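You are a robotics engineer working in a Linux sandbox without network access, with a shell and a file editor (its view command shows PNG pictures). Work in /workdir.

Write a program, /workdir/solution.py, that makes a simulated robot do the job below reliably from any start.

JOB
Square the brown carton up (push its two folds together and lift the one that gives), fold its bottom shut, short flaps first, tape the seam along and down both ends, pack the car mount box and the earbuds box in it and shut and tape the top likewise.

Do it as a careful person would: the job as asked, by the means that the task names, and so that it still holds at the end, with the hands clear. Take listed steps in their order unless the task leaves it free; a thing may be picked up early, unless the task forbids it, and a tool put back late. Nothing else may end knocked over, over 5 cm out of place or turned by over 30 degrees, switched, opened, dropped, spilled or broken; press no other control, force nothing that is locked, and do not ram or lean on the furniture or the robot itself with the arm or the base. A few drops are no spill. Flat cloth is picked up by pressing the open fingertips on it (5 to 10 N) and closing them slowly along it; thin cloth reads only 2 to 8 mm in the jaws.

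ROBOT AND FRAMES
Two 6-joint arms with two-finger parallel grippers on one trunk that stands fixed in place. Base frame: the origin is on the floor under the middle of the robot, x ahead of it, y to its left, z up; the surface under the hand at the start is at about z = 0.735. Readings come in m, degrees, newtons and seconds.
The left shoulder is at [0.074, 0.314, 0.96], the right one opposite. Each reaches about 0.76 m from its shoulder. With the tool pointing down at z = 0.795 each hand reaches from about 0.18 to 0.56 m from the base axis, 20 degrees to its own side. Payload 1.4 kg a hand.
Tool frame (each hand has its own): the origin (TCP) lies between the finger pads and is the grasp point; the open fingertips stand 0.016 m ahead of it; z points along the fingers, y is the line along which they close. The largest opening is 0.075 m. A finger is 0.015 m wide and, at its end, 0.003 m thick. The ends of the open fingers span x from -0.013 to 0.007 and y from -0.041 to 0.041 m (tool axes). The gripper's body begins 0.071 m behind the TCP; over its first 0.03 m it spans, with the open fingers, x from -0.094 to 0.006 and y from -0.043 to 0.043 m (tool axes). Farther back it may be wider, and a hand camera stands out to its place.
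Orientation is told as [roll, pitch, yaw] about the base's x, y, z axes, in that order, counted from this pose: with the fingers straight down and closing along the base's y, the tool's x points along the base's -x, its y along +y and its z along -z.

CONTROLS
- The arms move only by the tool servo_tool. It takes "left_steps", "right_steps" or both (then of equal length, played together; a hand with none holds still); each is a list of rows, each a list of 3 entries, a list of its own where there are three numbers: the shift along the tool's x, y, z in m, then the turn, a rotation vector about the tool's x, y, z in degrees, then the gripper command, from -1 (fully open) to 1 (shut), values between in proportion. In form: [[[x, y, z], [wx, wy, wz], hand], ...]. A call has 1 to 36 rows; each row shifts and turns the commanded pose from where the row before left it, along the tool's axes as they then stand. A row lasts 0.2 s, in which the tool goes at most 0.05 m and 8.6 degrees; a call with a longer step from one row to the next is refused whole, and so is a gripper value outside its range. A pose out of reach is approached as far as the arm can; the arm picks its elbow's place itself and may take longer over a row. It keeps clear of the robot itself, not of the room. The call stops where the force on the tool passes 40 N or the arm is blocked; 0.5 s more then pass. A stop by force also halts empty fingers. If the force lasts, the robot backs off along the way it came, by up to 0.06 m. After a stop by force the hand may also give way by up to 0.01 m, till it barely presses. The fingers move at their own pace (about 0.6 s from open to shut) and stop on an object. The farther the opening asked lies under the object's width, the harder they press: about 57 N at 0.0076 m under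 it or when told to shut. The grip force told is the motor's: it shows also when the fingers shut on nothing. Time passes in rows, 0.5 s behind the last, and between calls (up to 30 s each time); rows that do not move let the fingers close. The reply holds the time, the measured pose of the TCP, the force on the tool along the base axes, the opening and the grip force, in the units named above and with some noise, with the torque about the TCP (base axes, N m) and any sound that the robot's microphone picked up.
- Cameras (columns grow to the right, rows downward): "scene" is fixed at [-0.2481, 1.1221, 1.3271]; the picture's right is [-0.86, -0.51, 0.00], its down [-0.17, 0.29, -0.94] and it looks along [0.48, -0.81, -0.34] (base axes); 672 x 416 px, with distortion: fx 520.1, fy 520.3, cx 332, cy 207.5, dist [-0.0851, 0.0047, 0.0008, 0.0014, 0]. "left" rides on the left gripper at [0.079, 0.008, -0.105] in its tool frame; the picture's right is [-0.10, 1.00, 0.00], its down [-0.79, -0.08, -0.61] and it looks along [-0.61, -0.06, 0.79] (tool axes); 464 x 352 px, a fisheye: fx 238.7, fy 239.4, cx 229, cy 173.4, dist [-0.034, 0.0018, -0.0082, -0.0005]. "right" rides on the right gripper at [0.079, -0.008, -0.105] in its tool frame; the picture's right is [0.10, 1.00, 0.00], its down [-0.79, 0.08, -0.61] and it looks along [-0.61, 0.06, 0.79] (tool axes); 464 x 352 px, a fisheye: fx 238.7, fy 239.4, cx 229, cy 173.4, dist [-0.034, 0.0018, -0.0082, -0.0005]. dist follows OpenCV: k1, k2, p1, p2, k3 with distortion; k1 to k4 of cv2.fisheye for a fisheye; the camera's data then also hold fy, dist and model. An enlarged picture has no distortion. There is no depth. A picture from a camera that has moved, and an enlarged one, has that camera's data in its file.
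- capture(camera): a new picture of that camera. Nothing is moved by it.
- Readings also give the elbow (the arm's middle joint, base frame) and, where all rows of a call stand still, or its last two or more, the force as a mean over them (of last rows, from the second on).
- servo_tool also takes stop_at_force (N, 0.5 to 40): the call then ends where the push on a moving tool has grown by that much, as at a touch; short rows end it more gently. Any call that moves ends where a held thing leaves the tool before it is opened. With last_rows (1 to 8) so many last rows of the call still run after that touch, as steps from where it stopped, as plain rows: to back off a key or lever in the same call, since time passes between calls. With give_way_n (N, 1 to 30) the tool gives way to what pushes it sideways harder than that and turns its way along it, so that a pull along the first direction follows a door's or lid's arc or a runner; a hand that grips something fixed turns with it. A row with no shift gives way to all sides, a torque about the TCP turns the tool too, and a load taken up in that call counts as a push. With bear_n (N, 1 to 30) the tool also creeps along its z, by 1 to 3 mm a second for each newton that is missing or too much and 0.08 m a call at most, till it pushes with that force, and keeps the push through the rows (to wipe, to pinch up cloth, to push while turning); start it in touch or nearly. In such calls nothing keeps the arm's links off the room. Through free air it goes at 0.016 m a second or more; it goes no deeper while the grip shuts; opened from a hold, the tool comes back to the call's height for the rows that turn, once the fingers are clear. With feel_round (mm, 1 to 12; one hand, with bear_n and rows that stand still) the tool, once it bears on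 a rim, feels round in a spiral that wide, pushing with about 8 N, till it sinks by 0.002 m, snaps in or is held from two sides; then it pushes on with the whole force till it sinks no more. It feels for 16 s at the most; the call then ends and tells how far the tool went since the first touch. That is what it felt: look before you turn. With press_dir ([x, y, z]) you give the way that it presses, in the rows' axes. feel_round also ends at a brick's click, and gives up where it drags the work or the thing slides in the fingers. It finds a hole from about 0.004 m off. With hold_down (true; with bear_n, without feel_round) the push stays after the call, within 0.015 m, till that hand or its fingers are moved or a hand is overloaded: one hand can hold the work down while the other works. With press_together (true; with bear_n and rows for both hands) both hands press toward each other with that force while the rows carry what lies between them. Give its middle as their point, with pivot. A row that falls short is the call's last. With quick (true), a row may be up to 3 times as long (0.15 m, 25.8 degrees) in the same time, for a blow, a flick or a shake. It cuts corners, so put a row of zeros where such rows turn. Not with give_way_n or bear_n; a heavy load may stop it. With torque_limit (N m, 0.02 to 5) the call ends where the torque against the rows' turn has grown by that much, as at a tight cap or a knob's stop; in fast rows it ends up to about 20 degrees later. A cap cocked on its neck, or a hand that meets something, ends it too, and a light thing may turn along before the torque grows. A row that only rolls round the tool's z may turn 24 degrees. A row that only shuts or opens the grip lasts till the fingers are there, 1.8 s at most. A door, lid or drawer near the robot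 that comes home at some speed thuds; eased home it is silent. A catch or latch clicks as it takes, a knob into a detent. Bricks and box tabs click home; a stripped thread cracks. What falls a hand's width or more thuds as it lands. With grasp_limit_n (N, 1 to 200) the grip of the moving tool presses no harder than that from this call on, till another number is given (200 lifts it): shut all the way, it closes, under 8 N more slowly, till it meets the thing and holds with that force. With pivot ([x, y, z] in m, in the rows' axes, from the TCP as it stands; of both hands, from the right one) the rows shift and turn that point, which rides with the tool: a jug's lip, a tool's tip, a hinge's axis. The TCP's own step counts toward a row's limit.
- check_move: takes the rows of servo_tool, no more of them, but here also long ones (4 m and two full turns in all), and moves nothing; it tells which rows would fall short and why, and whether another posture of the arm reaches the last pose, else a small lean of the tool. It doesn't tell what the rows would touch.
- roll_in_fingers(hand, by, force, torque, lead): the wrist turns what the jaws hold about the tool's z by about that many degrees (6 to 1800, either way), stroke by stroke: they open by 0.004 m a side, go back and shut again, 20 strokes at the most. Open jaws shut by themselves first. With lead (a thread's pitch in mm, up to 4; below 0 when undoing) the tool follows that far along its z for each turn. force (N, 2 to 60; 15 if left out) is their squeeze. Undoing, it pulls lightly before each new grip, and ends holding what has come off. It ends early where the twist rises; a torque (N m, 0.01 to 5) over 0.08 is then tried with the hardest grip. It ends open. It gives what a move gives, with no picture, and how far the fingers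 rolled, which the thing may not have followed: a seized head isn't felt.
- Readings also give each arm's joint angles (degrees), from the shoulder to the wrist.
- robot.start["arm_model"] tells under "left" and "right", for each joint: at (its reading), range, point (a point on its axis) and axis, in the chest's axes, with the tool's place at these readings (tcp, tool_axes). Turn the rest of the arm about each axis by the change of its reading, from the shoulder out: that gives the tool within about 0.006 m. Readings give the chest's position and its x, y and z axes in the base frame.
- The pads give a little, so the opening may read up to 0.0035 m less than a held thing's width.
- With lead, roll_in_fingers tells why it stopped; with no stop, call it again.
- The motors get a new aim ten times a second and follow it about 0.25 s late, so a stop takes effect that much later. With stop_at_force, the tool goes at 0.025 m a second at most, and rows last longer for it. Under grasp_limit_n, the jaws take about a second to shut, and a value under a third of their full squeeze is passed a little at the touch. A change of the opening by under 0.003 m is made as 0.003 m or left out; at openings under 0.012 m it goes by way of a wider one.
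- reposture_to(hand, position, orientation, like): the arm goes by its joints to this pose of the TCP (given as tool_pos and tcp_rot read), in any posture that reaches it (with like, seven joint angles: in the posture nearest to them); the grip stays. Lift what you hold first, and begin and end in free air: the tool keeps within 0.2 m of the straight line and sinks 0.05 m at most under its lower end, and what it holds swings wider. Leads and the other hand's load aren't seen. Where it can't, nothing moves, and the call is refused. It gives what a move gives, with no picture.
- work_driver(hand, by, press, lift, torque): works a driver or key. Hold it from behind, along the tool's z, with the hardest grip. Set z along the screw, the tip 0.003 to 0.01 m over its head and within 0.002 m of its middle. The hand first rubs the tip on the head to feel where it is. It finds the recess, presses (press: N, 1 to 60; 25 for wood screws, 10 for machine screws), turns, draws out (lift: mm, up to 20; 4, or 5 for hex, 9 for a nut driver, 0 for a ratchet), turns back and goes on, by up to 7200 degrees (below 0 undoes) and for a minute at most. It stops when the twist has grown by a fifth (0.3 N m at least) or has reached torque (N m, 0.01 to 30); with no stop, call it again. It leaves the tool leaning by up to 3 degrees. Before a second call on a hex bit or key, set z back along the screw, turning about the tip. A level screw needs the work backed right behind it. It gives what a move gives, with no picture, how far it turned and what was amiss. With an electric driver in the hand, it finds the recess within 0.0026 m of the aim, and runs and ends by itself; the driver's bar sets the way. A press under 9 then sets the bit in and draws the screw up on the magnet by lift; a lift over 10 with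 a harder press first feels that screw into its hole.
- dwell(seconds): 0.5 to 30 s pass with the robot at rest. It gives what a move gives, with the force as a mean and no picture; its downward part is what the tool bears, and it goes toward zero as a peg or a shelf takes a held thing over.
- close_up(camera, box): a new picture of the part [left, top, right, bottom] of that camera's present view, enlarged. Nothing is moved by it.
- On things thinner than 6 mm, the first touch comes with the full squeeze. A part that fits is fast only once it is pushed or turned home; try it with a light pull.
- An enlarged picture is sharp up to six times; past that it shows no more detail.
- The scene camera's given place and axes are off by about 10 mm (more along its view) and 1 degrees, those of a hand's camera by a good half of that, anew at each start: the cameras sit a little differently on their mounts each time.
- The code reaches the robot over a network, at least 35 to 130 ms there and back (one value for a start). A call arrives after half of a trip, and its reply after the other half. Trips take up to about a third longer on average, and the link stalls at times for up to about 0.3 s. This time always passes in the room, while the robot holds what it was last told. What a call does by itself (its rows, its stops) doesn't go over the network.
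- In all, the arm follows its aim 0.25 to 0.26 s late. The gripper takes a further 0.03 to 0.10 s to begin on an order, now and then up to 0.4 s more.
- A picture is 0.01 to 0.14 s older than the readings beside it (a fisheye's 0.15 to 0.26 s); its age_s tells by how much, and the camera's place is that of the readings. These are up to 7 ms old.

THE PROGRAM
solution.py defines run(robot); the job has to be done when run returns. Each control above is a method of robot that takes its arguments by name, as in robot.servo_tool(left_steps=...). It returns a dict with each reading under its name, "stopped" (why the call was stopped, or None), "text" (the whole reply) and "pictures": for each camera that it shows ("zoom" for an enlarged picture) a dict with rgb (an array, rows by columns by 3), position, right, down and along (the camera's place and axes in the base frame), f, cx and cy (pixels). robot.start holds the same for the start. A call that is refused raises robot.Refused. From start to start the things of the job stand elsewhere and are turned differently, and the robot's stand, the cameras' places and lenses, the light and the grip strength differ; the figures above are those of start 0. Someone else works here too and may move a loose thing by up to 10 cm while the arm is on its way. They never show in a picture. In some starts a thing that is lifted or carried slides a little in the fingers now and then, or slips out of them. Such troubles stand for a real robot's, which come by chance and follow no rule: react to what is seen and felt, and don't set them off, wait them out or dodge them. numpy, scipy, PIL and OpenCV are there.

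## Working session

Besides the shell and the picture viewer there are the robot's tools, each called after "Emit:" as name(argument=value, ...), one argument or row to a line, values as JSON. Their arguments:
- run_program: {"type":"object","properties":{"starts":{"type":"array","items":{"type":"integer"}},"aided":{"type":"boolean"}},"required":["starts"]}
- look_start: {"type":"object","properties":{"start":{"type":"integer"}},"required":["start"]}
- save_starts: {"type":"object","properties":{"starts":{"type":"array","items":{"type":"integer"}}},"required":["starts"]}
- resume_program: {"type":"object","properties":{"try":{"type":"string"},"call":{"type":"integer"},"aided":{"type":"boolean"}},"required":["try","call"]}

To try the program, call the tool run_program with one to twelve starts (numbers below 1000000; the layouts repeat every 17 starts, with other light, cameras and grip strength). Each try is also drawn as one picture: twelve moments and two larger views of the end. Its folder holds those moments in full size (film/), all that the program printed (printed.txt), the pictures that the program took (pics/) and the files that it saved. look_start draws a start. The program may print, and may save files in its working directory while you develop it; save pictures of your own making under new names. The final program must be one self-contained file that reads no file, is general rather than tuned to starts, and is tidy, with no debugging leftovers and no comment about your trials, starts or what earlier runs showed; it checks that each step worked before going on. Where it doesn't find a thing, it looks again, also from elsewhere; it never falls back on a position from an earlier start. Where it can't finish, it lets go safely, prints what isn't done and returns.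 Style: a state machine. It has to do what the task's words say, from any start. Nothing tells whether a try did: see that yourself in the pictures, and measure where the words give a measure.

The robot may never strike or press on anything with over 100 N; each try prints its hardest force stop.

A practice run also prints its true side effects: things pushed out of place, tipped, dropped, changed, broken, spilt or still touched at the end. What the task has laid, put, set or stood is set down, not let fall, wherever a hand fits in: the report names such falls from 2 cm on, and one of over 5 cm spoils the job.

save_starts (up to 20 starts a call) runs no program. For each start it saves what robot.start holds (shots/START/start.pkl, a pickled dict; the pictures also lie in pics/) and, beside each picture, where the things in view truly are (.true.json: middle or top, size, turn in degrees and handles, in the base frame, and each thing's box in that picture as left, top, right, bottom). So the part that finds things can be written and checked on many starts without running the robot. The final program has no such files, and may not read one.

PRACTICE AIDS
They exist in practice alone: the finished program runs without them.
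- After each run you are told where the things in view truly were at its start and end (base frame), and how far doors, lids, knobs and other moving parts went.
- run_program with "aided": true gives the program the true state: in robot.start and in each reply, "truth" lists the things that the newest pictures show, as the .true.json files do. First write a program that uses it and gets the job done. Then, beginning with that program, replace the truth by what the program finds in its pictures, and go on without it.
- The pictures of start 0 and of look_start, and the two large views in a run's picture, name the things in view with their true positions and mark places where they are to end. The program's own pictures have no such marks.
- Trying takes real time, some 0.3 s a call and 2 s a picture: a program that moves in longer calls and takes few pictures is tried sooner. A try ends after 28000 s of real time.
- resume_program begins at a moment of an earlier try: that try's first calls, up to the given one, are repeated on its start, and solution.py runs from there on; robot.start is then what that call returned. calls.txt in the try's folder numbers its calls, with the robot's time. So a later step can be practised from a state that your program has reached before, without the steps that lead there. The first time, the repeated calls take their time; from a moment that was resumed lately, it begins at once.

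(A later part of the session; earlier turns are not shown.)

View /workdir/v/a.png

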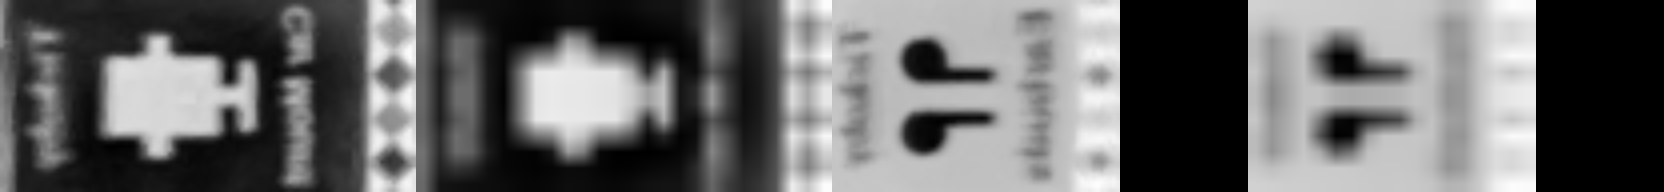

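```bash
cd /workdir && wc -l p/*.py && cat p/00_base.py p/20_see.py p/30_eyes.py
```

```text
   77 p/00_base.py
  271 p/10_arm.py
  291 p/20_see.py
  166 p/30_eyes.py
   49 p/35_carton.py
  793 p/40_job.py
   90 p/dev.py
 1737 total
"""Squares a flat carton up, tapes its bottom, packs two boxes in it and tapes its top."""
import itertools
from collections import Counter, namedtuple

import cv2
import numpy as np
from scipy import ndimage, optimize
from scipy.spatial.transform import Rotation


# ---------------------------------------------------------------- geometry (m, degrees)

def vec(*values):
    return np.array(values, float)


X, Y, UP, ZERO = vec(1, 0, 0), vec(0, 1, 0), vec(0, 0, 1), vec(0, 0, 0)
TOOL_DOWN = np.diag([-1.0, 1.0, -1.0])


def sin(angle):
    return np.sin(np.radians(angle))


def cos(angle):
    return np.cos(np.radians(angle))


def atan2(y, x):
    return np.degrees(np.arctan2(y, x))


def wrap(angle, period=360):
    return (angle + period / 2) % period - period / 2


def norm(v):
    return float(np.linalg.norm(v))


def unit(v):
    return np.asarray(v, float) / norm(v)


def cross(a, b):
    return vec(a[1] * b[2] - a[2] * b[1], a[2] * b[0] - a[0] * b[2], a[0] * b[1] - a[1] * b[0])


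def level(v):
    return v * vec(1, 1, 0)


def heading(angle):
    return vec(cos(angle), sin(angle), 0)


def turn(rotvec):
    return cv2.Rodrigues(np.radians(np.asarray(rotvec, float)))[0]


def rotvec(R):
    return np.degrees(Rotation.from_matrix(R).as_rotvec())


def rpy(roll, pitch, yaw):
    return turn(UP * yaw) @ turn(Y * pitch) @ turn(X * roll) @ TOOL_DOWN


def angles(R):
    return Rotation.from_matrix(R @ TOOL_DOWN).as_euler('xyz', degrees=True)


def frame(z, x=None, y=None):
    """Axes with the given z, and x or y as near as can be to the one given."""
    z = unit(z)
    x = unit(x - z * (x @ z)) if y is None else unit(cross(y, z))
    return np.stack([x, cross(z, x), z], 1)
# ---------------------------------------------------------------- models of things

BOARD_TOP = .741
LENGTH, WIDTH, HEIGHT, FLAP, CARD = .22, .15, .101, .076, .0036
BOXES = {'car mount box': ('purple', vec(.105, .055, .048)),
         'earbuds box': ('yellow', vec(.075, .054, .032))}

# A thing is a list of blocks; `axes` holds a block's axes as columns, `half` its half sizes.
Block = namedtuple('Block', 'centre axes half colour')

# Shares of red and of blue in each colour, in light in which the board is grey.
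COLOURS = {'card': (.418, .243), 'purple': (.384, .358), 'yellow': (.477, .16), 'red': (.592, .188),
           'tape': (.505, .161), 'white': (.35, .315), 'board': (1 / 3, 1 / 3), 'table': (1 / 3, 1 / 3)}


def board_blocks(x, y, yaw):
    return [Block(vec(x, y, BOARD_TOP - .003), turn(UP * yaw), vec(.23, .49, .003), 'board')]


def carton_blocks(centre, axes, shear=90.0, near=(0, 0, 0, 0), far=(0, 0, 0, 0)):
    """Walls and flaps. The axes run along the long walls, from the far opening to the near one,
    and across; near and far are the flaps' folds at the two openings, a long flap first."""
    along, mouth, across = axes.T
    side = WIDTH * (along * cos(shear) + across * sin(shear))
    corners = [centre + along * LENGTH * a + side * b for a, b in ((-.5, -.5), (.5, -.5), (.5, .5), (-.5, .5))]
    openings = (mouth, near), (-mouth, far)
    blocks = [Block(centre + end * HEIGHT / 2, axes, vec(LENGTH / 2 + CARD, CARD / 2, WIDTH / 2 + CARD), 'card')
              for end, folds in openings if folds[0] == 90]     # shut flaps look like one lid
    for k in range(4):
        a, b = corners[k], corners[(k + 1) % 4]
        run, half = unit(b - a), norm(b - a) / 2
        out = cross(mouth, run)
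        middle = (a + b + out * CARD) / 2
        high, low = (HEIGHT / 2 - .004 * (k % 2 and folds[0] < 90) for _, folds in openings)
        blocks.append(Block(middle + mouth * (high - low) / 2, np.stack([run, mouth, out], 1),
                            vec(half, (high + low) / 2, CARD / 2), 'card'))
        for (end, folds), hinge in zip(openings, (high, low)):
            way = end * cos(folds[k]) - out * sin(folds[k])
            if folds[0] < 90:
                blocks.append(Block(middle + end * hinge + way * FLAP / 2, np.stack([run, way, cross(run, way)], 1),
                                    vec(half - .003, FLAP / 2, CARD / 2), 'card'))
    return blocks


def flat_blocks(x, y, yaw):
    return carton_blocks(vec(x, y, BOARD_TOP + .0062), turn(UP * yaw), 2.0)


def box_blocks(name, x, y, yaw, foot=BOARD_TOP):
    """A box and the pale band at one end of its top."""
    (colour, size), axes = BOXES[name], turn(UP * yaw)
    return [Block(vec(x, y, foot + size[2] / 2), axes, size / 2, colour),
            Block(vec(x, y, foot + size[2]) + axes[:, 0] * size[0] * .438, axes, size * (.063, .502, .004), 'white')]


def disc_blocks(centre, axes, radius, half, colour):
    size = vec(radius * .99, radius * .265, half)
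    return [Block(centre, axes @ turn(UP * angle), size, colour) for angle in range(0, 180, 30)]


def gun_blocks(handle, axes):
    """The axes run from the handle to the nose, toward the roll, and up when the gun lies."""
    roll = handle + axes @ vec(.1205, .024, 0)
    return ([Block(handle, axes, half, 'red') for half in vec((.063, .0115, .011), (.063, .008, .0145))]
            + disc_blocks(roll, axes, .0525, .024, 'tape') + disc_blocks(roll + axes[:, 2] * .024, axes, .037, .001, 'red'))


def stacked(blocks):
    return [np.array(part) for part in list(zip(*blocks))[:3]]


def first_hit(blocks, eye, rays):
    """For each ray the block that it meets first (-1: none), that block's face and the distance."""
    centres, axes, halves = stacked(blocks)
    start = np.einsum('bi,bij->bj', eye - centres, axes)
    ways = np.einsum('ni,bij->nbj', rays, axes) + 1e-12
    one, two = (-halves - start) / ways, (halves - start) / ways
    entries = np.minimum(one, two)
    entry = entries.max(2)
    entry[(entry > np.maximum(one, two).min(2)) | (entry < 0)] = np.inf
    rows, block = np.arange(len(rays)), entry.argmin(1)
    face, depth = entries[rows, block].argmax(1), entry[rows, block]
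    return np.where(np.isfinite(depth), block, -1), axes[block, :, face], depth


def edge_points(blocks, spacing):
    """Points on the blocks' edges: the block, the place in its half sizes and the edge's axis."""
    owners, places, runs = [], [], []
    for index, block in enumerate(blocks):
        for axis in range(3):
            count = int(2 * block.half[axis] / (spacing * (2 if block.colour == 'board' else 1)))
            for signs in itertools.product((-1, 1), repeat=2) if count > 1 else ():
                place = np.tile(np.insert(vec(*signs), axis, 0), (count, 1))
                place[:, axis] = (np.arange(count) + .5) / count * 2 - 1
                places.append(place)
                owners += [index] * count
                runs += [axis] * count
    return np.array(owners), np.concatenate(places), np.array(runs)


def placed(blocks, owners, places):
    centres, axes, halves = stacked(blocks)
    return centres[owners] + np.einsum('nij,nj->ni', axes[owners], places * halves[owners])


# ---------------------------------------------------------------- pictures

class View:
    """A fisheye picture and its camera: `eye`, `axes` (right, down, along) and the lens's `zoom`."""

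    def __init__(self, picture):
        self.lens = picture
        self.eye, self.zoom = np.array(picture['position']), 1.0
        self.axes = frame(picture['along'], x=np.array(picture['right']))
        self.rgb = cv2.GaussianBlur(picture['rgb'].astype(np.float32), (0, 0), .7) + 4
        self.uncover()
        self.balance(np.ones(3))

    def uncover(self):
        rows, columns = np.indices(self.rgb.shape[:2])
        self.hidden = np.uint8(np.hypot(columns - self.lens['cx'], rows - self.lens['cy']) > self.lens['f'])

    def balance(self, grey):
        rgb = self.rgb / (grey / grey.mean()).astype(np.float32)
        total = rgb.sum(2)
        self.features = np.dstack([rgb[..., 0] / total, rgb[..., 2] / total, np.log(total)])

    def project(self, points, pose=None):
        eye, axes, zoom = pose or (self.eye, self.axes, self.zoom)
        x, y, z = ((np.atleast_2d(points) - eye) @ axes).T
        radius = np.hypot(x, y) + 1e-12
        angle = np.minimum(np.arctan2(radius, z), 1.3)
        scale = zoom * angle * np.polyval([*self.lens['dist'][::-1], 1], angle ** 2) / radius
        return np.stack([self.lens['cx'] + self.lens['f'] * x * scale,
                         self.lens['cy'] + self.lens['fy'] * y * scale], 1)

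    def hide(self, points, margin=4):
        """Marks the outline of a part of the robot as not to be trusted."""
        points = points[(points - self.eye) @ self.axes[:, 2] > .01]
        if len(points) > 2:
            hull = cv2.convexHull(self.project(points).round().astype(np.int32))
            cv2.fillConvexPoly(self.hidden, hull, 1)
            cv2.polylines(self.hidden, [hull], True, 1, 2 * margin)

    def sample(self, pixels):
        """The features at these pixels, and whether they can be trusted."""
        x, y = np.float32(pixels[..., 0]), np.float32(pixels[..., 1])
        hidden = cv2.remap(self.hidden, x, y, cv2.INTER_NEAREST, borderValue=1)
        return cv2.remap(self.features, x, y, cv2.INTER_LINEAR, borderMode=cv2.BORDER_REPLICATE), hidden == 0

    def look_at(self, points):
        """As sample, for an array of rows of points in space."""
        flat = points.reshape(-1, 3)
        pixels = np.where(((flat - self.eye) @ self.axes[:, 2])[:, None] > 0, self.project(flat), -9)
        return self.sample(pixels.reshape(*points.shape[:2], 2))

    def edges(self, blocks, reach, spacing=.008, inner=True):
        """Looks up to `reach` pixels across each visible edge of the blocks for it in the picture."""
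        owners, places, runs = edge_points(blocks, spacing)
        points = placed(blocks, owners, places)
        rays = points - self.eye
        depth = np.linalg.norm(rays, axis=1)
        aside = np.cross(rays, stacked(blocks)[1][owners, :, runs])
        aside *= (.8 * depth / self.lens['f'] / (np.linalg.norm(aside, axis=1) + 1e-9))[:, None]
        a, face_a, depth_a = first_hit(blocks, self.eye, rays - aside)
        b, face_b, depth_b = first_hit(blocks, self.eye, rays + aside)
        names = np.array([block.colour for block in blocks] + ['table'])
        tints = np.array([COLOURS[name] for name in names])
        change = tints[b] - tints[a]
        contrast = np.linalg.norm(change, axis=1)
        rim = (names[a] == 'board') * 1.0 * (b < 0) - (names[b] == 'board') * 1.0 * (a < 0)
        crease = inner & (names[a] == 'card') & (names[b] == 'card') & (abs((face_a * face_b).sum(1)) < .8)
        own = ((a == owners) & (abs(depth_a - 1) < .03)) | ((b == owners) & (abs(depth_b - 1) < .03))
        front = np.minimum(depth_a, depth_b) > .97
        keep = own & front & ((contrast > .03) | (rim != 0) | crease) & (rays @ self.axes[:, 2] > .25 * depth)
        if not keep.any():
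            return None
        dark = (names[a] == 'purple') * 1.0 - (names[b] == 'purple')
        weights = np.c_[change * ((1 - .6 * abs(dark)) / (contrast ** 2 + 1e-9))[:, None],
                        rim / .4 + crease / .5 + dark][keep]
        points, runs = points[keep], stacked(blocks)[1][owners, :, runs][keep]
        pixels = self.project(points)
        normals = (self.project(points + runs * 1e-3) - pixels) @ [[0, 1], [-1, 0]]
        normals *= np.sign(((self.project(points + aside[keep]) - pixels) * normals).sum(1))[:, None]
        normals /= np.linalg.norm(normals, axis=1)[:, None] + 1e-12
        steps = np.arange(-reach - 2, reach + 3)
        features, trusted = self.sample(pixels[:, None] + normals[:, None] * steps[:, None])
        profile = np.einsum('nsk,nk->ns', features, weights)
        rise = profile[:, 3:] + profile[:, 2:-1] - profile[:, 1:-2] - profile[:, :-3]
        rise = np.where(crease[keep, None], abs(rise), rise) / 1.4
        rise *= trusted[:, 3:] & trusted[:, :-3]
        middle = steps[1:-2] + .5
        best = (np.minimum(rise, 1 + rise / 20) * (1 - .4 * (middle / (reach + 1)) ** 2))[:, 1:-1].argmax(1) + 1
        rows = np.arange(len(best))
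        low, top, high = rise[rows, best - 1], rise[rows, best], rise[rows, best + 1]
        shift = middle[best] + np.clip((high - low) / (2 * np.maximum(2 * top - low - high, 1e-6)), -1, 1)
        seen = trusted[:, reach + 2]
        return Edges(owners[keep][seen], places[keep][seen], normals[seen],
                     (pixels + normals * shift[:, None])[seen], np.clip(top * 2.5 - .4, 0, 1)[seen], shift[seen])


Edges = namedtuple('Edges', 'owners places normals found strength shift')


def linear(function, x, units):
    """A function's value at x, and its slopes per unit of each number."""
    value = function(x)
    return value, np.array([function(x + step) - value for step in np.diag(units / 100)]).T * 100


def fit(views, build, poses, guess, spread, reaches, start=None, extra=lambda x: [], **options):
    """The numbers x for which the blocks build(x), seen from poses(x), lie best on the views' edges.
    `spread` tells how far off each number of the guess may be; extra(x) are other misses, in their
    own spreads. Also gives the last edges found."""
    guess, spread = np.array(guess, float), np.array(spread, float)
    x = np.array(guess if start is None else start)
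    for reach in reaches:
        blocks, found = build(x), []
        for view, pose in zip(views, poses(x)):
            view.eye, view.axes, view.zoom = pose
            found.append(view.edges(blocks, reach, **options))

        def misses(x):
            blocks = build(x)
            return np.concatenate([[]] + [
                ((view.project(placed(blocks, e.owners, e.places), pose) - e.found) * e.normals).sum(1)
                for view, pose, e in zip(views, poses(x), found) if e])

        def doubts(x):
            return np.r_[(x - guess) / spread, extra(x)]

        strength = np.concatenate([[]] + [e.strength for e in found if e])
        (miss, slopes), (doubt, leanings) = linear(misses, x, spread), linear(doubts, x, spread)
        step = np.zeros(len(x))
        for scale in np.geomspace(max(reach / 1.5, .8), max(reach / 8, .6), 6):
            weight = strength / (1 + ((miss + slopes @ step) / scale) ** 2) ** 2 / max(reach, 3) ** 2
            step = -np.linalg.solve(slopes.T * weight @ slopes + leanings.T @ leanings,
                                    slopes.T * weight @ miss + leanings.T @ doubt)
        x += step * spread
    return x, found


def likeness(features, colours):
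    """How near the features are to these colours; the strong red may be paled by a glint."""
    tint, wanted = features[..., :2] - 1 / 3, np.array(colours) - 1 / 3
    full = np.linalg.norm(wanted, axis=-1) + 1e-9
    share = np.clip((tint * wanted).sum(-1) / full ** 2, np.where(full > .27, .4, 1), 1)
    return np.exp(-((tint - share[..., None] * wanted) ** 2).sum(-1) / np.clip(.7 * full, .03, .045) ** 2)


def moved(points, places):
    """The points for each of the places (x, y, yaw) of the thing that they belong to."""
    x, y, z = points.T
    c, s = cos(places[:, 2:]), sin(places[:, 2:])
    return np.stack([places[:, :1] + c * x - s * y, places[:, 1:2] + s * x + c * y, z + 0 * c], -1)


def grid(middle, spans, steps):
    axes = [m + np.arange(-span, span + step / 2, step) for m, span, step in zip(middle, spans, steps)]
    return np.stack(np.meshgrid(*axes), -1).reshape(-1, len(axes))


def coloured(views, blocks, places):
    """How well the pictures show the blocks' colours with the thing at each of these places."""
    owners, spots, _ = edge_points(blocks, max(block.half.max() for block in blocks) / 3)
    points, tints = placed(blocks, owners, spots * .85), np.array([COLOURS[block.colour] for block in blocks])
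    bare = (tints[first_hit(blocks, UP * 9, points - UP * 9)[0]] == tints[owners]).all(1)
    chosen = np.nonzero(bare)[0][np.linspace(0, bare.sum() - 1, 70).astype(int)]
    points, colours, scores = points[chosen], tints[owners[chosen]], []
    for some in np.array_split(places, len(places) // 5000 + 1):
        seen = [view.look_at(moved(points, some)) for view in views]
        scores.append(sum(((likeness(features, colours) - .3) * trusted).mean(1) for features, trusted in seen))
    return np.concatenate(scores) / len(views) / .7


def visible(views, points, blocks):
    """The features of the points, as often as a view shows them past the blocks."""
    seen = []
    for view in views:
        (features,), (trusted,) = view.look_at(points[None])
        seen.append(features[trusted & (first_hit(blocks, view.eye, points - view.eye)[2] > .99)])
    return np.concatenate(seen)


def support(found, slack=2.5):
    """The share of the edges in view that the pictures show where they should be, and the weight
    of that evidence."""
    shown = np.concatenate([[]] + [(e.strength > .3) & (abs(e.shift) < slack) for e in found if e])
    return shown.sum() / (len(shown) + 8), (shown - .4).sum()


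# ---------------------------------------------------------------- the hand cameras

FINGER = vec((-.008, 0, .016), (.006, 0, .016), (-.008, .003, .016), (.006, .003, .016), (-.014, 0, .011),
             (-.088, 0, -.057), (.006, 0, -.07), (.006, .031, -.058), (-.088, .029, -.057), (-.04, .017, -.012))
TIP_MARKS = vec((.0037, -.0398, .015), (.0037, .0398, .015))   # the open tips as the camera sees them
PALM = vec(*itertools.product((-.096, -.05, .008), (-.07, 0, .07), (-.058, -.1)))
BALL = vec(*(unit(v) for v in itertools.product((-1, 0, 1), repeat=3) if any(v)))


class Eyes:
    """Takes pictures with the hand cameras and learns from them how the arms truly stand."""

    def __init__(self, body):
        self.body = body
        self.told, self.mount, self.grey = {}, {}, {}
        for arm in body.arms:
            view, (p, R) = View(body.robot.start['pictures'][arm.name]), arm.read_pose
            self.told[arm] = self.mount[arm] = R.T @ (view.eye - p), R.T @ view.axes, 1.0
            self.grey[arm] = np.ones(3)

    def take(self, arm):
        view = View(self.body.note(self.body.robot.capture(camera=arm.name))['pictures'][arm.name])
        place, axes, _ = self.told[arm]
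        tool = view.axes @ axes.T
        view.arm, view.joints = arm, {other: other.read_joints for other in self.body.arms}
        view.joints[arm] = arm.told_joints(view.eye - tool @ place, tool)
        view.openings = {other: other.opening for other in self.body.arms}
        return self.place(view)

    def place(self, view):
        """Gives a view the camera's true pose and colours, and hides the robot in it."""
        view.eye, view.axes, view.zoom = self.camera(
            view, view.arm.offset, view.arm.shift, self.mount[view.arm])
        view.balance(self.grey[view.arm])
        view.uncover()
        view.hidden[262:] = 1
        for arm, q in view.joints.items():
            p, R, joints, _ = arm.chain(q + arm.offset)
            for side in (-1, 1):
                view.hide(p + ((FINGER + Y * view.openings[arm] / 2) * vec(1, side, 1)) @ R.T)
            view.hide(p + PALM @ R.T)
            if arm is not view.arm:
                view.hide(p + np.r_[BALL * .03 + vec(.087, 0, -.116), BALL * .04 + vec(-.044, 0, -.12)] @ R.T)
                for a, b in zip(joints, [*joints[1:], p + R @ vec(-.044, 0, -.1)]):
                    view.hide(np.r_[a + BALL * .055, b + BALL * .055])
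        return view

    @staticmethod
    def camera(view, offset, shift, mount):
        p, R = view.arm.fk(view.joints[view.arm] + offset)
        return p - view.arm.shift + shift + R @ mount[0], R @ mount[1], mount[2]

    def learn_grey(self, views):
        """The colour that the board has in each camera."""
        points = grid((.45, -.2, BOARD_TOP), (.13, .36, 0), (.02, .02, 1))[None]
        for arm in self.body.arms:
            self.grey[arm] = np.ones(3)
            seen = [self.place(view).look_at(points) for view in views if view.arm is arm]
            red, blue = np.concatenate([features[trusted][:, :2] for features, trusted in seen]).T
            plain = red - blue < np.percentile(red - blue, 20) + .04
            red, blue = np.median(red[plain]), np.median(blue[plain])
            self.grey[arm] = vec(red, 1 - red - blue, blue)

    def find_tips(self, views):
        """The pixels of the two open fingertips, which stay dark while the rest changes."""
        light, tips = np.median([view.rgb.sum(2) for view in views], 0), []
        for x, y in views[0].project(TIP_MARKS, self.told[views[0].arm]).round().astype(int):
            patch = cv2.resize(light[y - 32:y + 32, x - 32:x + 32], None, fx=4, fy=4)
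            parts = ndimage.label(patch < (np.percentile(patch, 3) + np.median(patch)) / 2)[0]
            rows, columns = np.nonzero(parts == np.bincount(parts[-1], parts[-1] > 0).argmax())
            top = rows < rows.min() + 24
            tips.append(vec(columns[top].mean(), rows[top].mean()) / 4 - .375 + (x - 32, y - 32))
        return np.array(tips)

    def calibrate(self, views):
        """Fits the arms' errors and the places of carton and board to views of those two.
        Gives the two places and the share of their edges that the poorest views show."""
        own = {arm: [view for view in views if view.arm is arm] for arm in self.body.arms}
        tips = {arm: self.find_tips(own[arm]) for arm in own}
        self.learn_grey(views)
        views = [self.place(view) for view in views]
        places = grid((.44, -.15, -50), (.2, .26, 85), (.02, .02, 10))
        flat = places[coloured(views, flat_blocks(0, 0, 0), places).argmax()]

        def errors(x):
            return {arm: (e[:6], e[6:9], (eye + axes @ e[9:12], axes @ turn(e[12:15]), .992 + e[15]))
                    for (arm, (eye, axes, _)), e in zip(self.told.items(), x[:32].reshape(2, 16))}

        def tip_misses(x):
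            return np.ravel([own[arm][0].project(TIP_MARKS, mount) - tips[arm]
                             for arm, (_, _, mount) in errors(x).items()]) / .6

        def poses(x):
            known = errors(x)
            return [self.camera(view, *known[view.arm]) for view in views]

        def build(x):
            return flat_blocks(*x[32:35]) + (board_blocks(*x[35:]) if len(x) > 35 else [])

        def adopt(x):
            for arm, (offset, shift, mount) in errors(x).items():
                arm.calibrate(offset, shift)
                self.mount[arm] = mount
            for view in views:
                self.place(view)

        spread = np.r_[[.5, .5, .5, 3, 3, 3, .012, .012, .012, .004, .004, .008, .6, .6, .6, .007] * 2,
                       .1, .1, 20]
        guess = np.r_[np.zeros(32), flat]
        x = fit(views, build, poses, guess, spread, (34, 26, 20, 14, 10, 6, 4),
                extra=tip_misses, inner=False)[0]
        adopt(x)
        board = self.find_board(views)
        x, found = fit(views, build, poses, np.r_[guess, board], np.r_[spread, .1, .1, 20], (10, 7, 5, 3, 3),
                       start=np.r_[x, board], extra=tip_misses, inner=False)
        adopt(x)
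        quality = np.percentile([support([e])[0] for e in found], 20)
        return self.oriented(views, x[32:35]), x[35:], quality

    @staticmethod
    def find_board(views):
        """The board is darker than the table all round its rim."""
        along = np.linspace(-.9, .9, 12)
        rim = np.concatenate([np.roll(np.c_[along, 0 * along + side], k, 1) for side in (-1, 1) for k in (0, 1)])
        places, score = grid((.46, -.2, 0), (.15, .22, 2), (.008, .008, 2)), 0
        for view in views:
            (inner, seen), (outer, seen_too) = (
                view.look_at(moved(np.c_[rim * (vec(.23, .49) + out), 0 * rim[:, 0] + BOARD_TOP], places))
                for out in (-.009, .009))
            plain = likeness(inner, COLOURS['board']) * likeness(outer, COLOURS['table']) * seen * seen_too
            score += (np.clip(outer[..., 2] - inner[..., 2], -.1, .25) * plain).sum(1)
        return places[score.argmax()]

    @staticmethod
    def oriented(views, flat):
        """The flat carton's place with the yaw that puts its short upper wall where the slots say."""
        lines = grid((-.035, 0, BOARD_TOP + .011), (.012, .115, 0), (.002, .01, 1))
        lines = lines[abs(lines[:, 1]) > .06]
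        places, dark = np.array([flat, flat + vec(0, 0, 180)]), 0
        for view in views:
            features, trusted = view.look_at(moved(lines, places))
            light, seen = features[..., 2].reshape(2, -1, 13), trusted.reshape(2, -1, 13).all(2)
            dark += ((np.median(light, 2) - light.min(2)) * seen).sum(1)
        x, y, yaw = places[dark.argmax()]
        return vec(x, y, wrap(yaw + 90) - 90)

    @staticmethod
    def locate(views, build, guess, spread, spans):
        """Finds the thing build(x, y, yaw, ...) up to `spans` from the guess.
        Gives its numbers and the share of its edges that the views show."""
        guess, poses = np.array(guess, float), [(view.eye, view.axes, view.zoom) for view in views]
        places = grid(guess[:3], spans, (.01, .01, 10))
        score = coloured(views, build(0, 0, 0, *guess[3:]), places)
        results = [(0, 0, guess)]
        for _ in range(12):
            best = places[score.argmax()]
            near = max(1, .3 / min(norm(view.eye - block.centre) for view in views for block in build(*best, *guess[3:])))
            x, found = fit(views, lambda x: build(*x), lambda x: poses, np.r_[best, guess[3:]],
                           [.02, .02, 12, *spread], np.int32(vec(13, 9, 6, 4, 4) * near))
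            if coloured(views, build(0, 0, 0, *x[3:]), x[None, :3])[0] > 0:
                results.append((*support(found, 2.5 * near), x))
                if results[-1][0] > .88:
                    break
            score[(abs(places - best) < (.025, .025, 25)).all(1)] = -9
        quality, _, x = max(results, key=lambda result: result[1])
        return x, quality
```

```bash
cd /workdir && cat p/10_arm.py p/35_carton.py
```

```text
# ---------------------------------------------------------------- the arms

JOINT_LOW, JOINT_HIGH = vec(-148, -88, 24, -88, 2, -118), vec(173, 118, 175, 88, 178, 118)
STIFFNESS = vec(80, 80, 80, 10, 10, 10)          # N m / rad
DEAD_BAND = vec(.25, .55, .6, .55, .53, .4)     # degrees of command that friction swallows
LOAD_FRICTION = 0.05                             # and this share of the load's deflection
DROOP = vec(0, .28, .05, -.1, 0, 0)
TIP, WRIST = vec(0, 0, .016), vec(-.044, 0, -.1663)
OPEN, SHUT = -1.0, 1.0
HAND = vec((-.094, -.068, -.06), (-.094, .068, -.06), (.006, -.043, -.07), (.006, .043, -.07),
           (.103, -.022, -.1), (.103, .022, -.1), (.103, 0, -.132), (-.075, 0, -.2), (-.013, 0, -.2))

# A place for the point `at` of the tool, which pushes on the world with `push` when it is there.
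Goal = namedtuple('Goal', 'p R grip push at', defaults=(None, ZERO, TIP))


def raised(goal, height):
    return goal._replace(p=goal.p + UP * height, push=ZERO)


def backed(goal, distance):
    """The goal drawn back along the fingers."""
    return goal._replace(p=goal.p - goal.R[:, 2] * distance, push=ZERO)


def in_turn(*stages):
    """Each arm's route through stages that hold a goal for each arm."""
    return {arm: [stage[arm] for stage in stages] for arm in stages[0]}


class Trouble(Exception):
    """A step did not come out as it should."""


def gap(width):
    """The gripper command for an opening."""
    return float(np.clip(1 - 2 * width / .075, OPEN, SHUT))


class Arm:
    """One soft arm. It plans in true joint angles and adds what load, push and friction take."""

    def __init__(self, name, reply):
        self.name = name
        self.side = 1.0 if name == 'left' else -1.0
        self.shoulder = vec(.06, .3 * self.side, .96)
        self.offset = np.zeros(6)       # true joint angles less those read
        self.shift = ZERO               # the shoulder's true place less the one told
        self.wall = -np.inf             # its y
        self.trim = np.zeros(6)
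        self.lag = np.zeros(6)
        self.weight, self.weight_at = 0.0, ZERO
        self.grip = OPEN
        self.read(reply)
        self.resync()

    def chain(self, q):
        """The TCP's pose, and a point on each joint's axis and that axis."""
        links = ((-self.side * UP, 0, vec(.02, 0, 0)), (Y, 0, vec(0, 0, .264)),
                 (Y, -90, vec(.245, 0, .06)), (Y, -90, vec(0, 0, -.074)),
                 (self.side * X, -90, ZERO), (self.side * UP, 0, WRIST))
        p, R, points, axes = self.shoulder + self.shift, np.eye(3), [], []
        for angle, (axis, zero, link) in zip(q, links):
            points.append(p)
            axes.append(R @ axis)
            R = R @ turn(axis * (angle + zero))
            p = p + R @ link
        return p, R @ TOOL_DOWN, np.array(points), np.array(axes)

    def fk(self, q):
        return self.chain(q)[:2]

    def ik(self, p, R):
        """Joint angles for a pose of the TCP, and the degrees left to the nearest limit."""
        wrist = p + R @ WRIST - self.shoulder - self.shift
        azimuth = atan2(wrist[1], wrist[0])
        local = turn(-UP * azimuth) @ R
        pitch = atan2(-local[0, 2], -local[2, 2])
        roll = np.degrees(np.arcsin(np.clip(local[1, 2], -1, 1)))
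        rest = (turn(Y * pitch) @ turn(X * roll)).T @ local @ TOOL_DOWN
        out, up = np.hypot(*wrist[:2]) - .02 + .074 * sin(pitch), wrist[2] + .074 * cos(pitch)
        upper, fore = .264, np.hypot(.245, .06)
        stretch = (out ** 2 + up ** 2 - upper ** 2 - fore ** 2) / (2 * upper * fore)
        bend = np.degrees(np.arccos(np.clip(stretch, -1, 1)))
        q2 = atan2(out, up) - atan2(fore * sin(bend), upper + fore * cos(bend))
        q3 = bend + atan2(.06, .245)
        q = vec(-self.side * azimuth, q2, q3, wrap(pitch + 180 - q2 - q3), 90 + self.side * roll,
                self.side * atan2(rest[1, 0], rest[0, 0]))
        elbow = bend - 12 if stretch < 1 else -12 - 100 * (stretch - 1)
        return q, min((q - JOINT_LOW).min(), (JOINT_HIGH - q).min(), elbow)

    def joints(self, goal):
        q, margin = self.ik(goal.p - goal.R @ goal.at, goal.R)
        if margin < -14:
            raise Trouble(f'the {self.name} hand does not reach {goal.p.round(2)}')
        return q

    def ease(self, *goals):
        """Degrees left to the joints' limits at the worst of the goals; less near the robot's stand
        and near the wall on its right."""
        margins = []
        for goal in goals:
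            p = goal.p - goal.R @ goal.at
            x, _, z = np.maximum(p + HAND @ goal.R.T - (.15, 0, .87), 0).T
            to_wall = (p + goal.R @ WRIST)[1] - .09 - self.wall
            margins += [self.ik(p, goal.R)[1], np.hypot(x, z).min() * 600 - 10, to_wall * 600]
        return min(margins)

    def posture(self, q, grip=None):
        return Goal(*self.fk(np.array(q, float)), grip, at=ZERO)

    def pointing(self, p, grip=SHUT, push=ZERO, at=TIP):
        """A goal for a fingertip, with the hand leaning as it comes naturally so far from the shoulder."""
        x, y, _ = p - self.shoulder
        return Goal(p, rpy(0, -np.clip((np.hypot(x, y) - .26) * 135, 10, 43 + 100 * np.clip(p[2] - .75, 0, .07)), atan2(y, x)), grip, push, at)

    def against(self, rim, out, force=0, depth=.025):
        """A goal for the shut fingers to push on a wall from outside, `depth` below this point of its rim."""
        x, y, z = rim - self.shoulder
        R = rpy(0, -max(20, 25 + (np.hypot(x, y) - .5) * 210 + z * 100), atan2(y, x))
        overhang = depth * max(0, out @ R[:, 2] / -R[2, 2])
        return Goal(rim + out * (.004 + overhang) - UP * depth, R, SHUT, -out * force)

    def deflection(self, q, force, at):
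        """Degrees by which each joint's command must lead for the point `at` to exert a force."""
        p, R, points, axes = self.chain(q)
        return np.degrees(np.cross(axes, p + R @ at - points) @ force / STIFFNESS)

    def told_joints(self, p, R):
        """The joint readings that go with a pose as the robot tells it."""
        return self.ik(p + self.shift, R)[0]

    def calibrate(self, offset, shift):
        self.q = self.q + offset - self.offset
        self.offset, self.shift = offset, shift

    def read(self, reply):
        self.read_pose = np.array(reply[self.name + '_tool_pos']), rpy(*reply[self.name + '_tcp_rot'])
        self.read_joints = self.told_joints(*self.read_pose)
        self.opening = reply[self.name + '_opening']
        self.force = np.array(reply[self.name + '_wrist_force'])

    def pose(self, at=TIP):
        """Where the point `at` of the tool has got to, and the tool's axes."""
        p, R = self.fk(self.read_joints + self.offset)
        return p + R @ at, R

    def resync(self):
        """After a stop the robot's commanded pose is the measured one."""
        self.command = self.read_pose
        self.q = self.read_joints + self.offset
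        self.lead = np.zeros(6)

    def row(self, q, lead, grip):
        """The servo row to the joint angles q, with `lead` more for a push."""
        self.lag = np.clip(self.lag + (q + lead - self.q - self.lead) / .4, -1, 1)
        self.q, self.lead, self.grip = q, lead, grip
        bent = lead + self.deflection(q, UP * self.weight, self.weight_at)
        aim = q - self.offset - DROOP + self.trim + bent
        band = DEAD_BAND + LOAD_FRICTION * abs(bent)
        band[1] += .9 * max(0, sin(q[1]))
        aim += self.lag * band
        p, R = self.fk(np.clip(aim, JOINT_LOW + 1.5, JOINT_HIGH - 1.5))
        p0, R0 = self.command
        shift, spin = R0.T @ (p - self.shift - p0), rotvec(R0.T @ R)
        share = 1 / max(1, norm(shift) / .049, norm(spin) / 8.4)
        self.command = p0 + R0 @ shift * share, R0 @ turn(spin * share)
        return [(shift * share).tolist(), (spin * share).tolist(), float(grip)]

    def leg(self, q0, goal, shares, by_joints):
        """Joint angles along a straight line to the goal, in space or in the joints."""
        if by_joints:
            q1 = self.joints(goal)
            return [q0 + (q1 - q0) * s for s in shares]
        p, R = self.fk(q0)
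        p, spin = p + R @ goal.at, rotvec(R.T @ goal.R)
        return [self.joints(goal._replace(p=p + (goal.p - p) * s, R=R @ turn(spin * s)))
                for s in shares]

    def duration(self, q0, lead0, goal, by_joints, speed):
        """Rows that a leg takes at a speed in m/s."""
        poses = [self.fk(q) for q in self.leg(q0, goal, np.linspace(0, 1, 5), by_joints)]
        far = sum(norm(b[0] + b[1] @ goal.at - a[0] - a[1] @ goal.at) for a, b in zip(poses, poses[1:]))
        tcp = sum(norm(b[0] - a[0]) for a, b in zip(poses, poses[1:]))
        spin = sum(norm(rotvec(a[1].T @ b[1])) for a, b in zip(poses, poses[1:]))
        lead = self.deflection(self.joints(goal), goal.push, goal.at)
        return int(np.ceil(max(1, far / speed / .2, tcp / .04, spin / min(7.5, 3 + speed * 40),
                               abs(lead - lead0).max() / 3.5)))


class Body:
    """Both arms, moved together through lists of goals."""

    def __init__(self, robot):
        self.robot = robot
        self.left, self.right = self.arms = Arm('left', robot.start), Arm('right', robot.start)
        self.time, self.sounds = 0.0, ''

    def note(self, reply):
        self.time = reply.get('time_s', self.time)
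        self.sounds += str(reply.get('heard', ''))
        for arm in self.arms:
            if arm.name + '_tool_pos' in reply:
                arm.read(reply)
        return reply

    def play(self, plans, **options):
        """Runs each arm's list of (joints, lead, grip) points."""
        for first in range(0, len(next(iter(plans.values()))), 36):
            rows = {arm.name + '_steps': [arm.row(*point) for point in plan[first:first + 36]]
                    for arm, plan in plans.items()}
            reply = self.note(self.robot.servo_tool(**rows, **options))
            short = [arm for arm in plans if reply['stopped'] or f'\n{arm.name} hand' in '\n' + reply['text']]
            for arm in short:
                arm.resync()
            if short:
                raise Trouble(reply['stopped'] or 'a pose was out of reach')

    def anchor(self, arm):
        """In free air: makes the robot's commanded pose the one that is on record here."""
        p, R = arm.command
        q = arm.told_joints(p, R)
        self.note(self.robot.reposture_to(hand=arm.name, position=p.tolist(), orientation=angles(R).tolist(),
                                          like=np.insert(q, 2, 0).tolist()))

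    def move(self, routes, speed=.15, by_joints=False, **options):
        """routes: for each arm a goal or a list of them; the arms pass their goals in step."""
        routes = {arm: [route] if isinstance(route, Goal) else route for arm, route in routes.items()}
        plans = {arm: [(arm.q, arm.lead, arm.grip)] for arm in routes}
        for k in range(max(map(len, routes.values()))):
            goals = {arm: route[min(k, len(route) - 1)] for arm, route in routes.items()}
            count = max(arm.duration(*plans[arm][-1][:2], goal, by_joints, speed)
                        for arm, goal in goals.items())
            shares = np.arange(1, count + 1) / count
            for arm, goal in goals.items():
                q0, lead0, grip = plans[arm][-1]
                path = arm.leg(q0, goal, shares, by_joints)
                lead = arm.deflection(path[-1], goal.push, goal.at)
                grip = grip if goal.grip is None else goal.grip
                plans[arm] += [(q, lead0 + (lead - lead0) * s, grip) for q, s in zip(path, shares)]
        self.play({arm: plan[1:] for arm, plan in plans.items()}, **options)

    def fly(self, routes):
        self.move(routes, .25, by_joints=True)

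    def insist(self, stages, speed, most=.035):
        """Goes through stages of goals, and at each pushes on, level, by what the hands fall short."""
        extra = {arm: ZERO for arm in stages[0]}
        for goals in stages:
            for _ in range(3):
                self.move({arm: goal._replace(p=goal.p + extra[arm]) for arm, goal in goals.items()}, speed)
                misses = {arm: level(goal.p - arm.pose(goal.at)[0]) for arm, goal in goals.items()}
                misses = {arm: miss * (miss @ goals[arm].push >= 0) for arm, miss in misses.items()}
                extra = {arm: np.clip(extra[arm] + .8 * miss, -most, most) for arm, miss in misses.items()}
                if max(map(norm, misses.values())) < .006:
                    break

    def settle(self, *arms):
        """In free air: takes out what is left between the planned and the reached angles."""
        for arm in arms:
            error = arm.q - arm.read_joints - arm.offset
            arm.trim = np.clip(arm.trim + .7 * error, -4, 4)
        self.play({arm: [(arm.q, arm.lead, arm.grip)] for arm in arms})

    def grip(self, arm, grip, rows=4, **options):
        self.play({arm: [(arm.q, arm.lead, grip)] * rows}, **options)

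    def wait(self, seconds):
        self.note(self.robot.dwell(seconds=seconds))


# ---------------------------------------------------------------- what is known of the carton

UNFOLDED, SHORT_IN, SPRUNG, FOLDED = (0, 0, 0, 0), (0, 97, 0, 97), (53, 97, 53, 97), (90, 97, 90, 97)
HALF_LENGTH, HALF_WIDTH = LENGTH / 2 + CARD, WIDTH / 2 + CARD


class Carton(namedtuple('Carton', 'x y yaw shear standing near far')):
    """Its yaw is that of the long walls, toward the right. The near opening faces up when the
    carton stands, and away from the robot when it lies; near and far hold their flaps' folds."""

    @property
    def centre(self):
        if self.standing:
            return vec(self.x, self.y, BOARD_TOP + HEIGHT / 2 + (FLAP if self.far == UNFOLDED else CARD))
        return vec(self.x, self.y, BOARD_TOP + CARD + WIDTH / 2 * sin(self.shear))

    @property
    def top(self):
        """The middle of the standing carton's upper opening."""
        return self.centre + UP * HEIGHT / 2

    @property
    def left(self):
        return -heading(self.yaw)

    @property
    def away(self):
        return cross(self.left, UP)

    def blocks(self):
        axes = turn(UP * self.yaw) @ turn(X * 90 * self.standing)
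        return carton_blocks(self.centre, axes, self.shear, self.near, self.far)

    def leaning(self, arm, inward, forward=0):
        """Axes for a hand that leans in over its end of the carton, its camera outside."""
        out = self.left * arm.side
        return turn(-self.left * forward) @ frame(-out * sin(inward) - UP * cos(inward), x=out)

    def on_flap(self, hinge, out, fold, radius, off):
        """A point `off` outside a flap at the upper opening, and the flap's outward normal."""
        normal = out * cos(fold) + UP * sin(fold)
        return self.top + hinge + radius * (UP * cos(fold) - out * sin(fold)) + off * normal, normal

    def fold_at(self, hinge, out, point):
        """The fold of a flap that passes through this point."""
        way = point - self.top - hinge
        return wrap(atan2(-way @ out, way[2]) - 60) + 60
```

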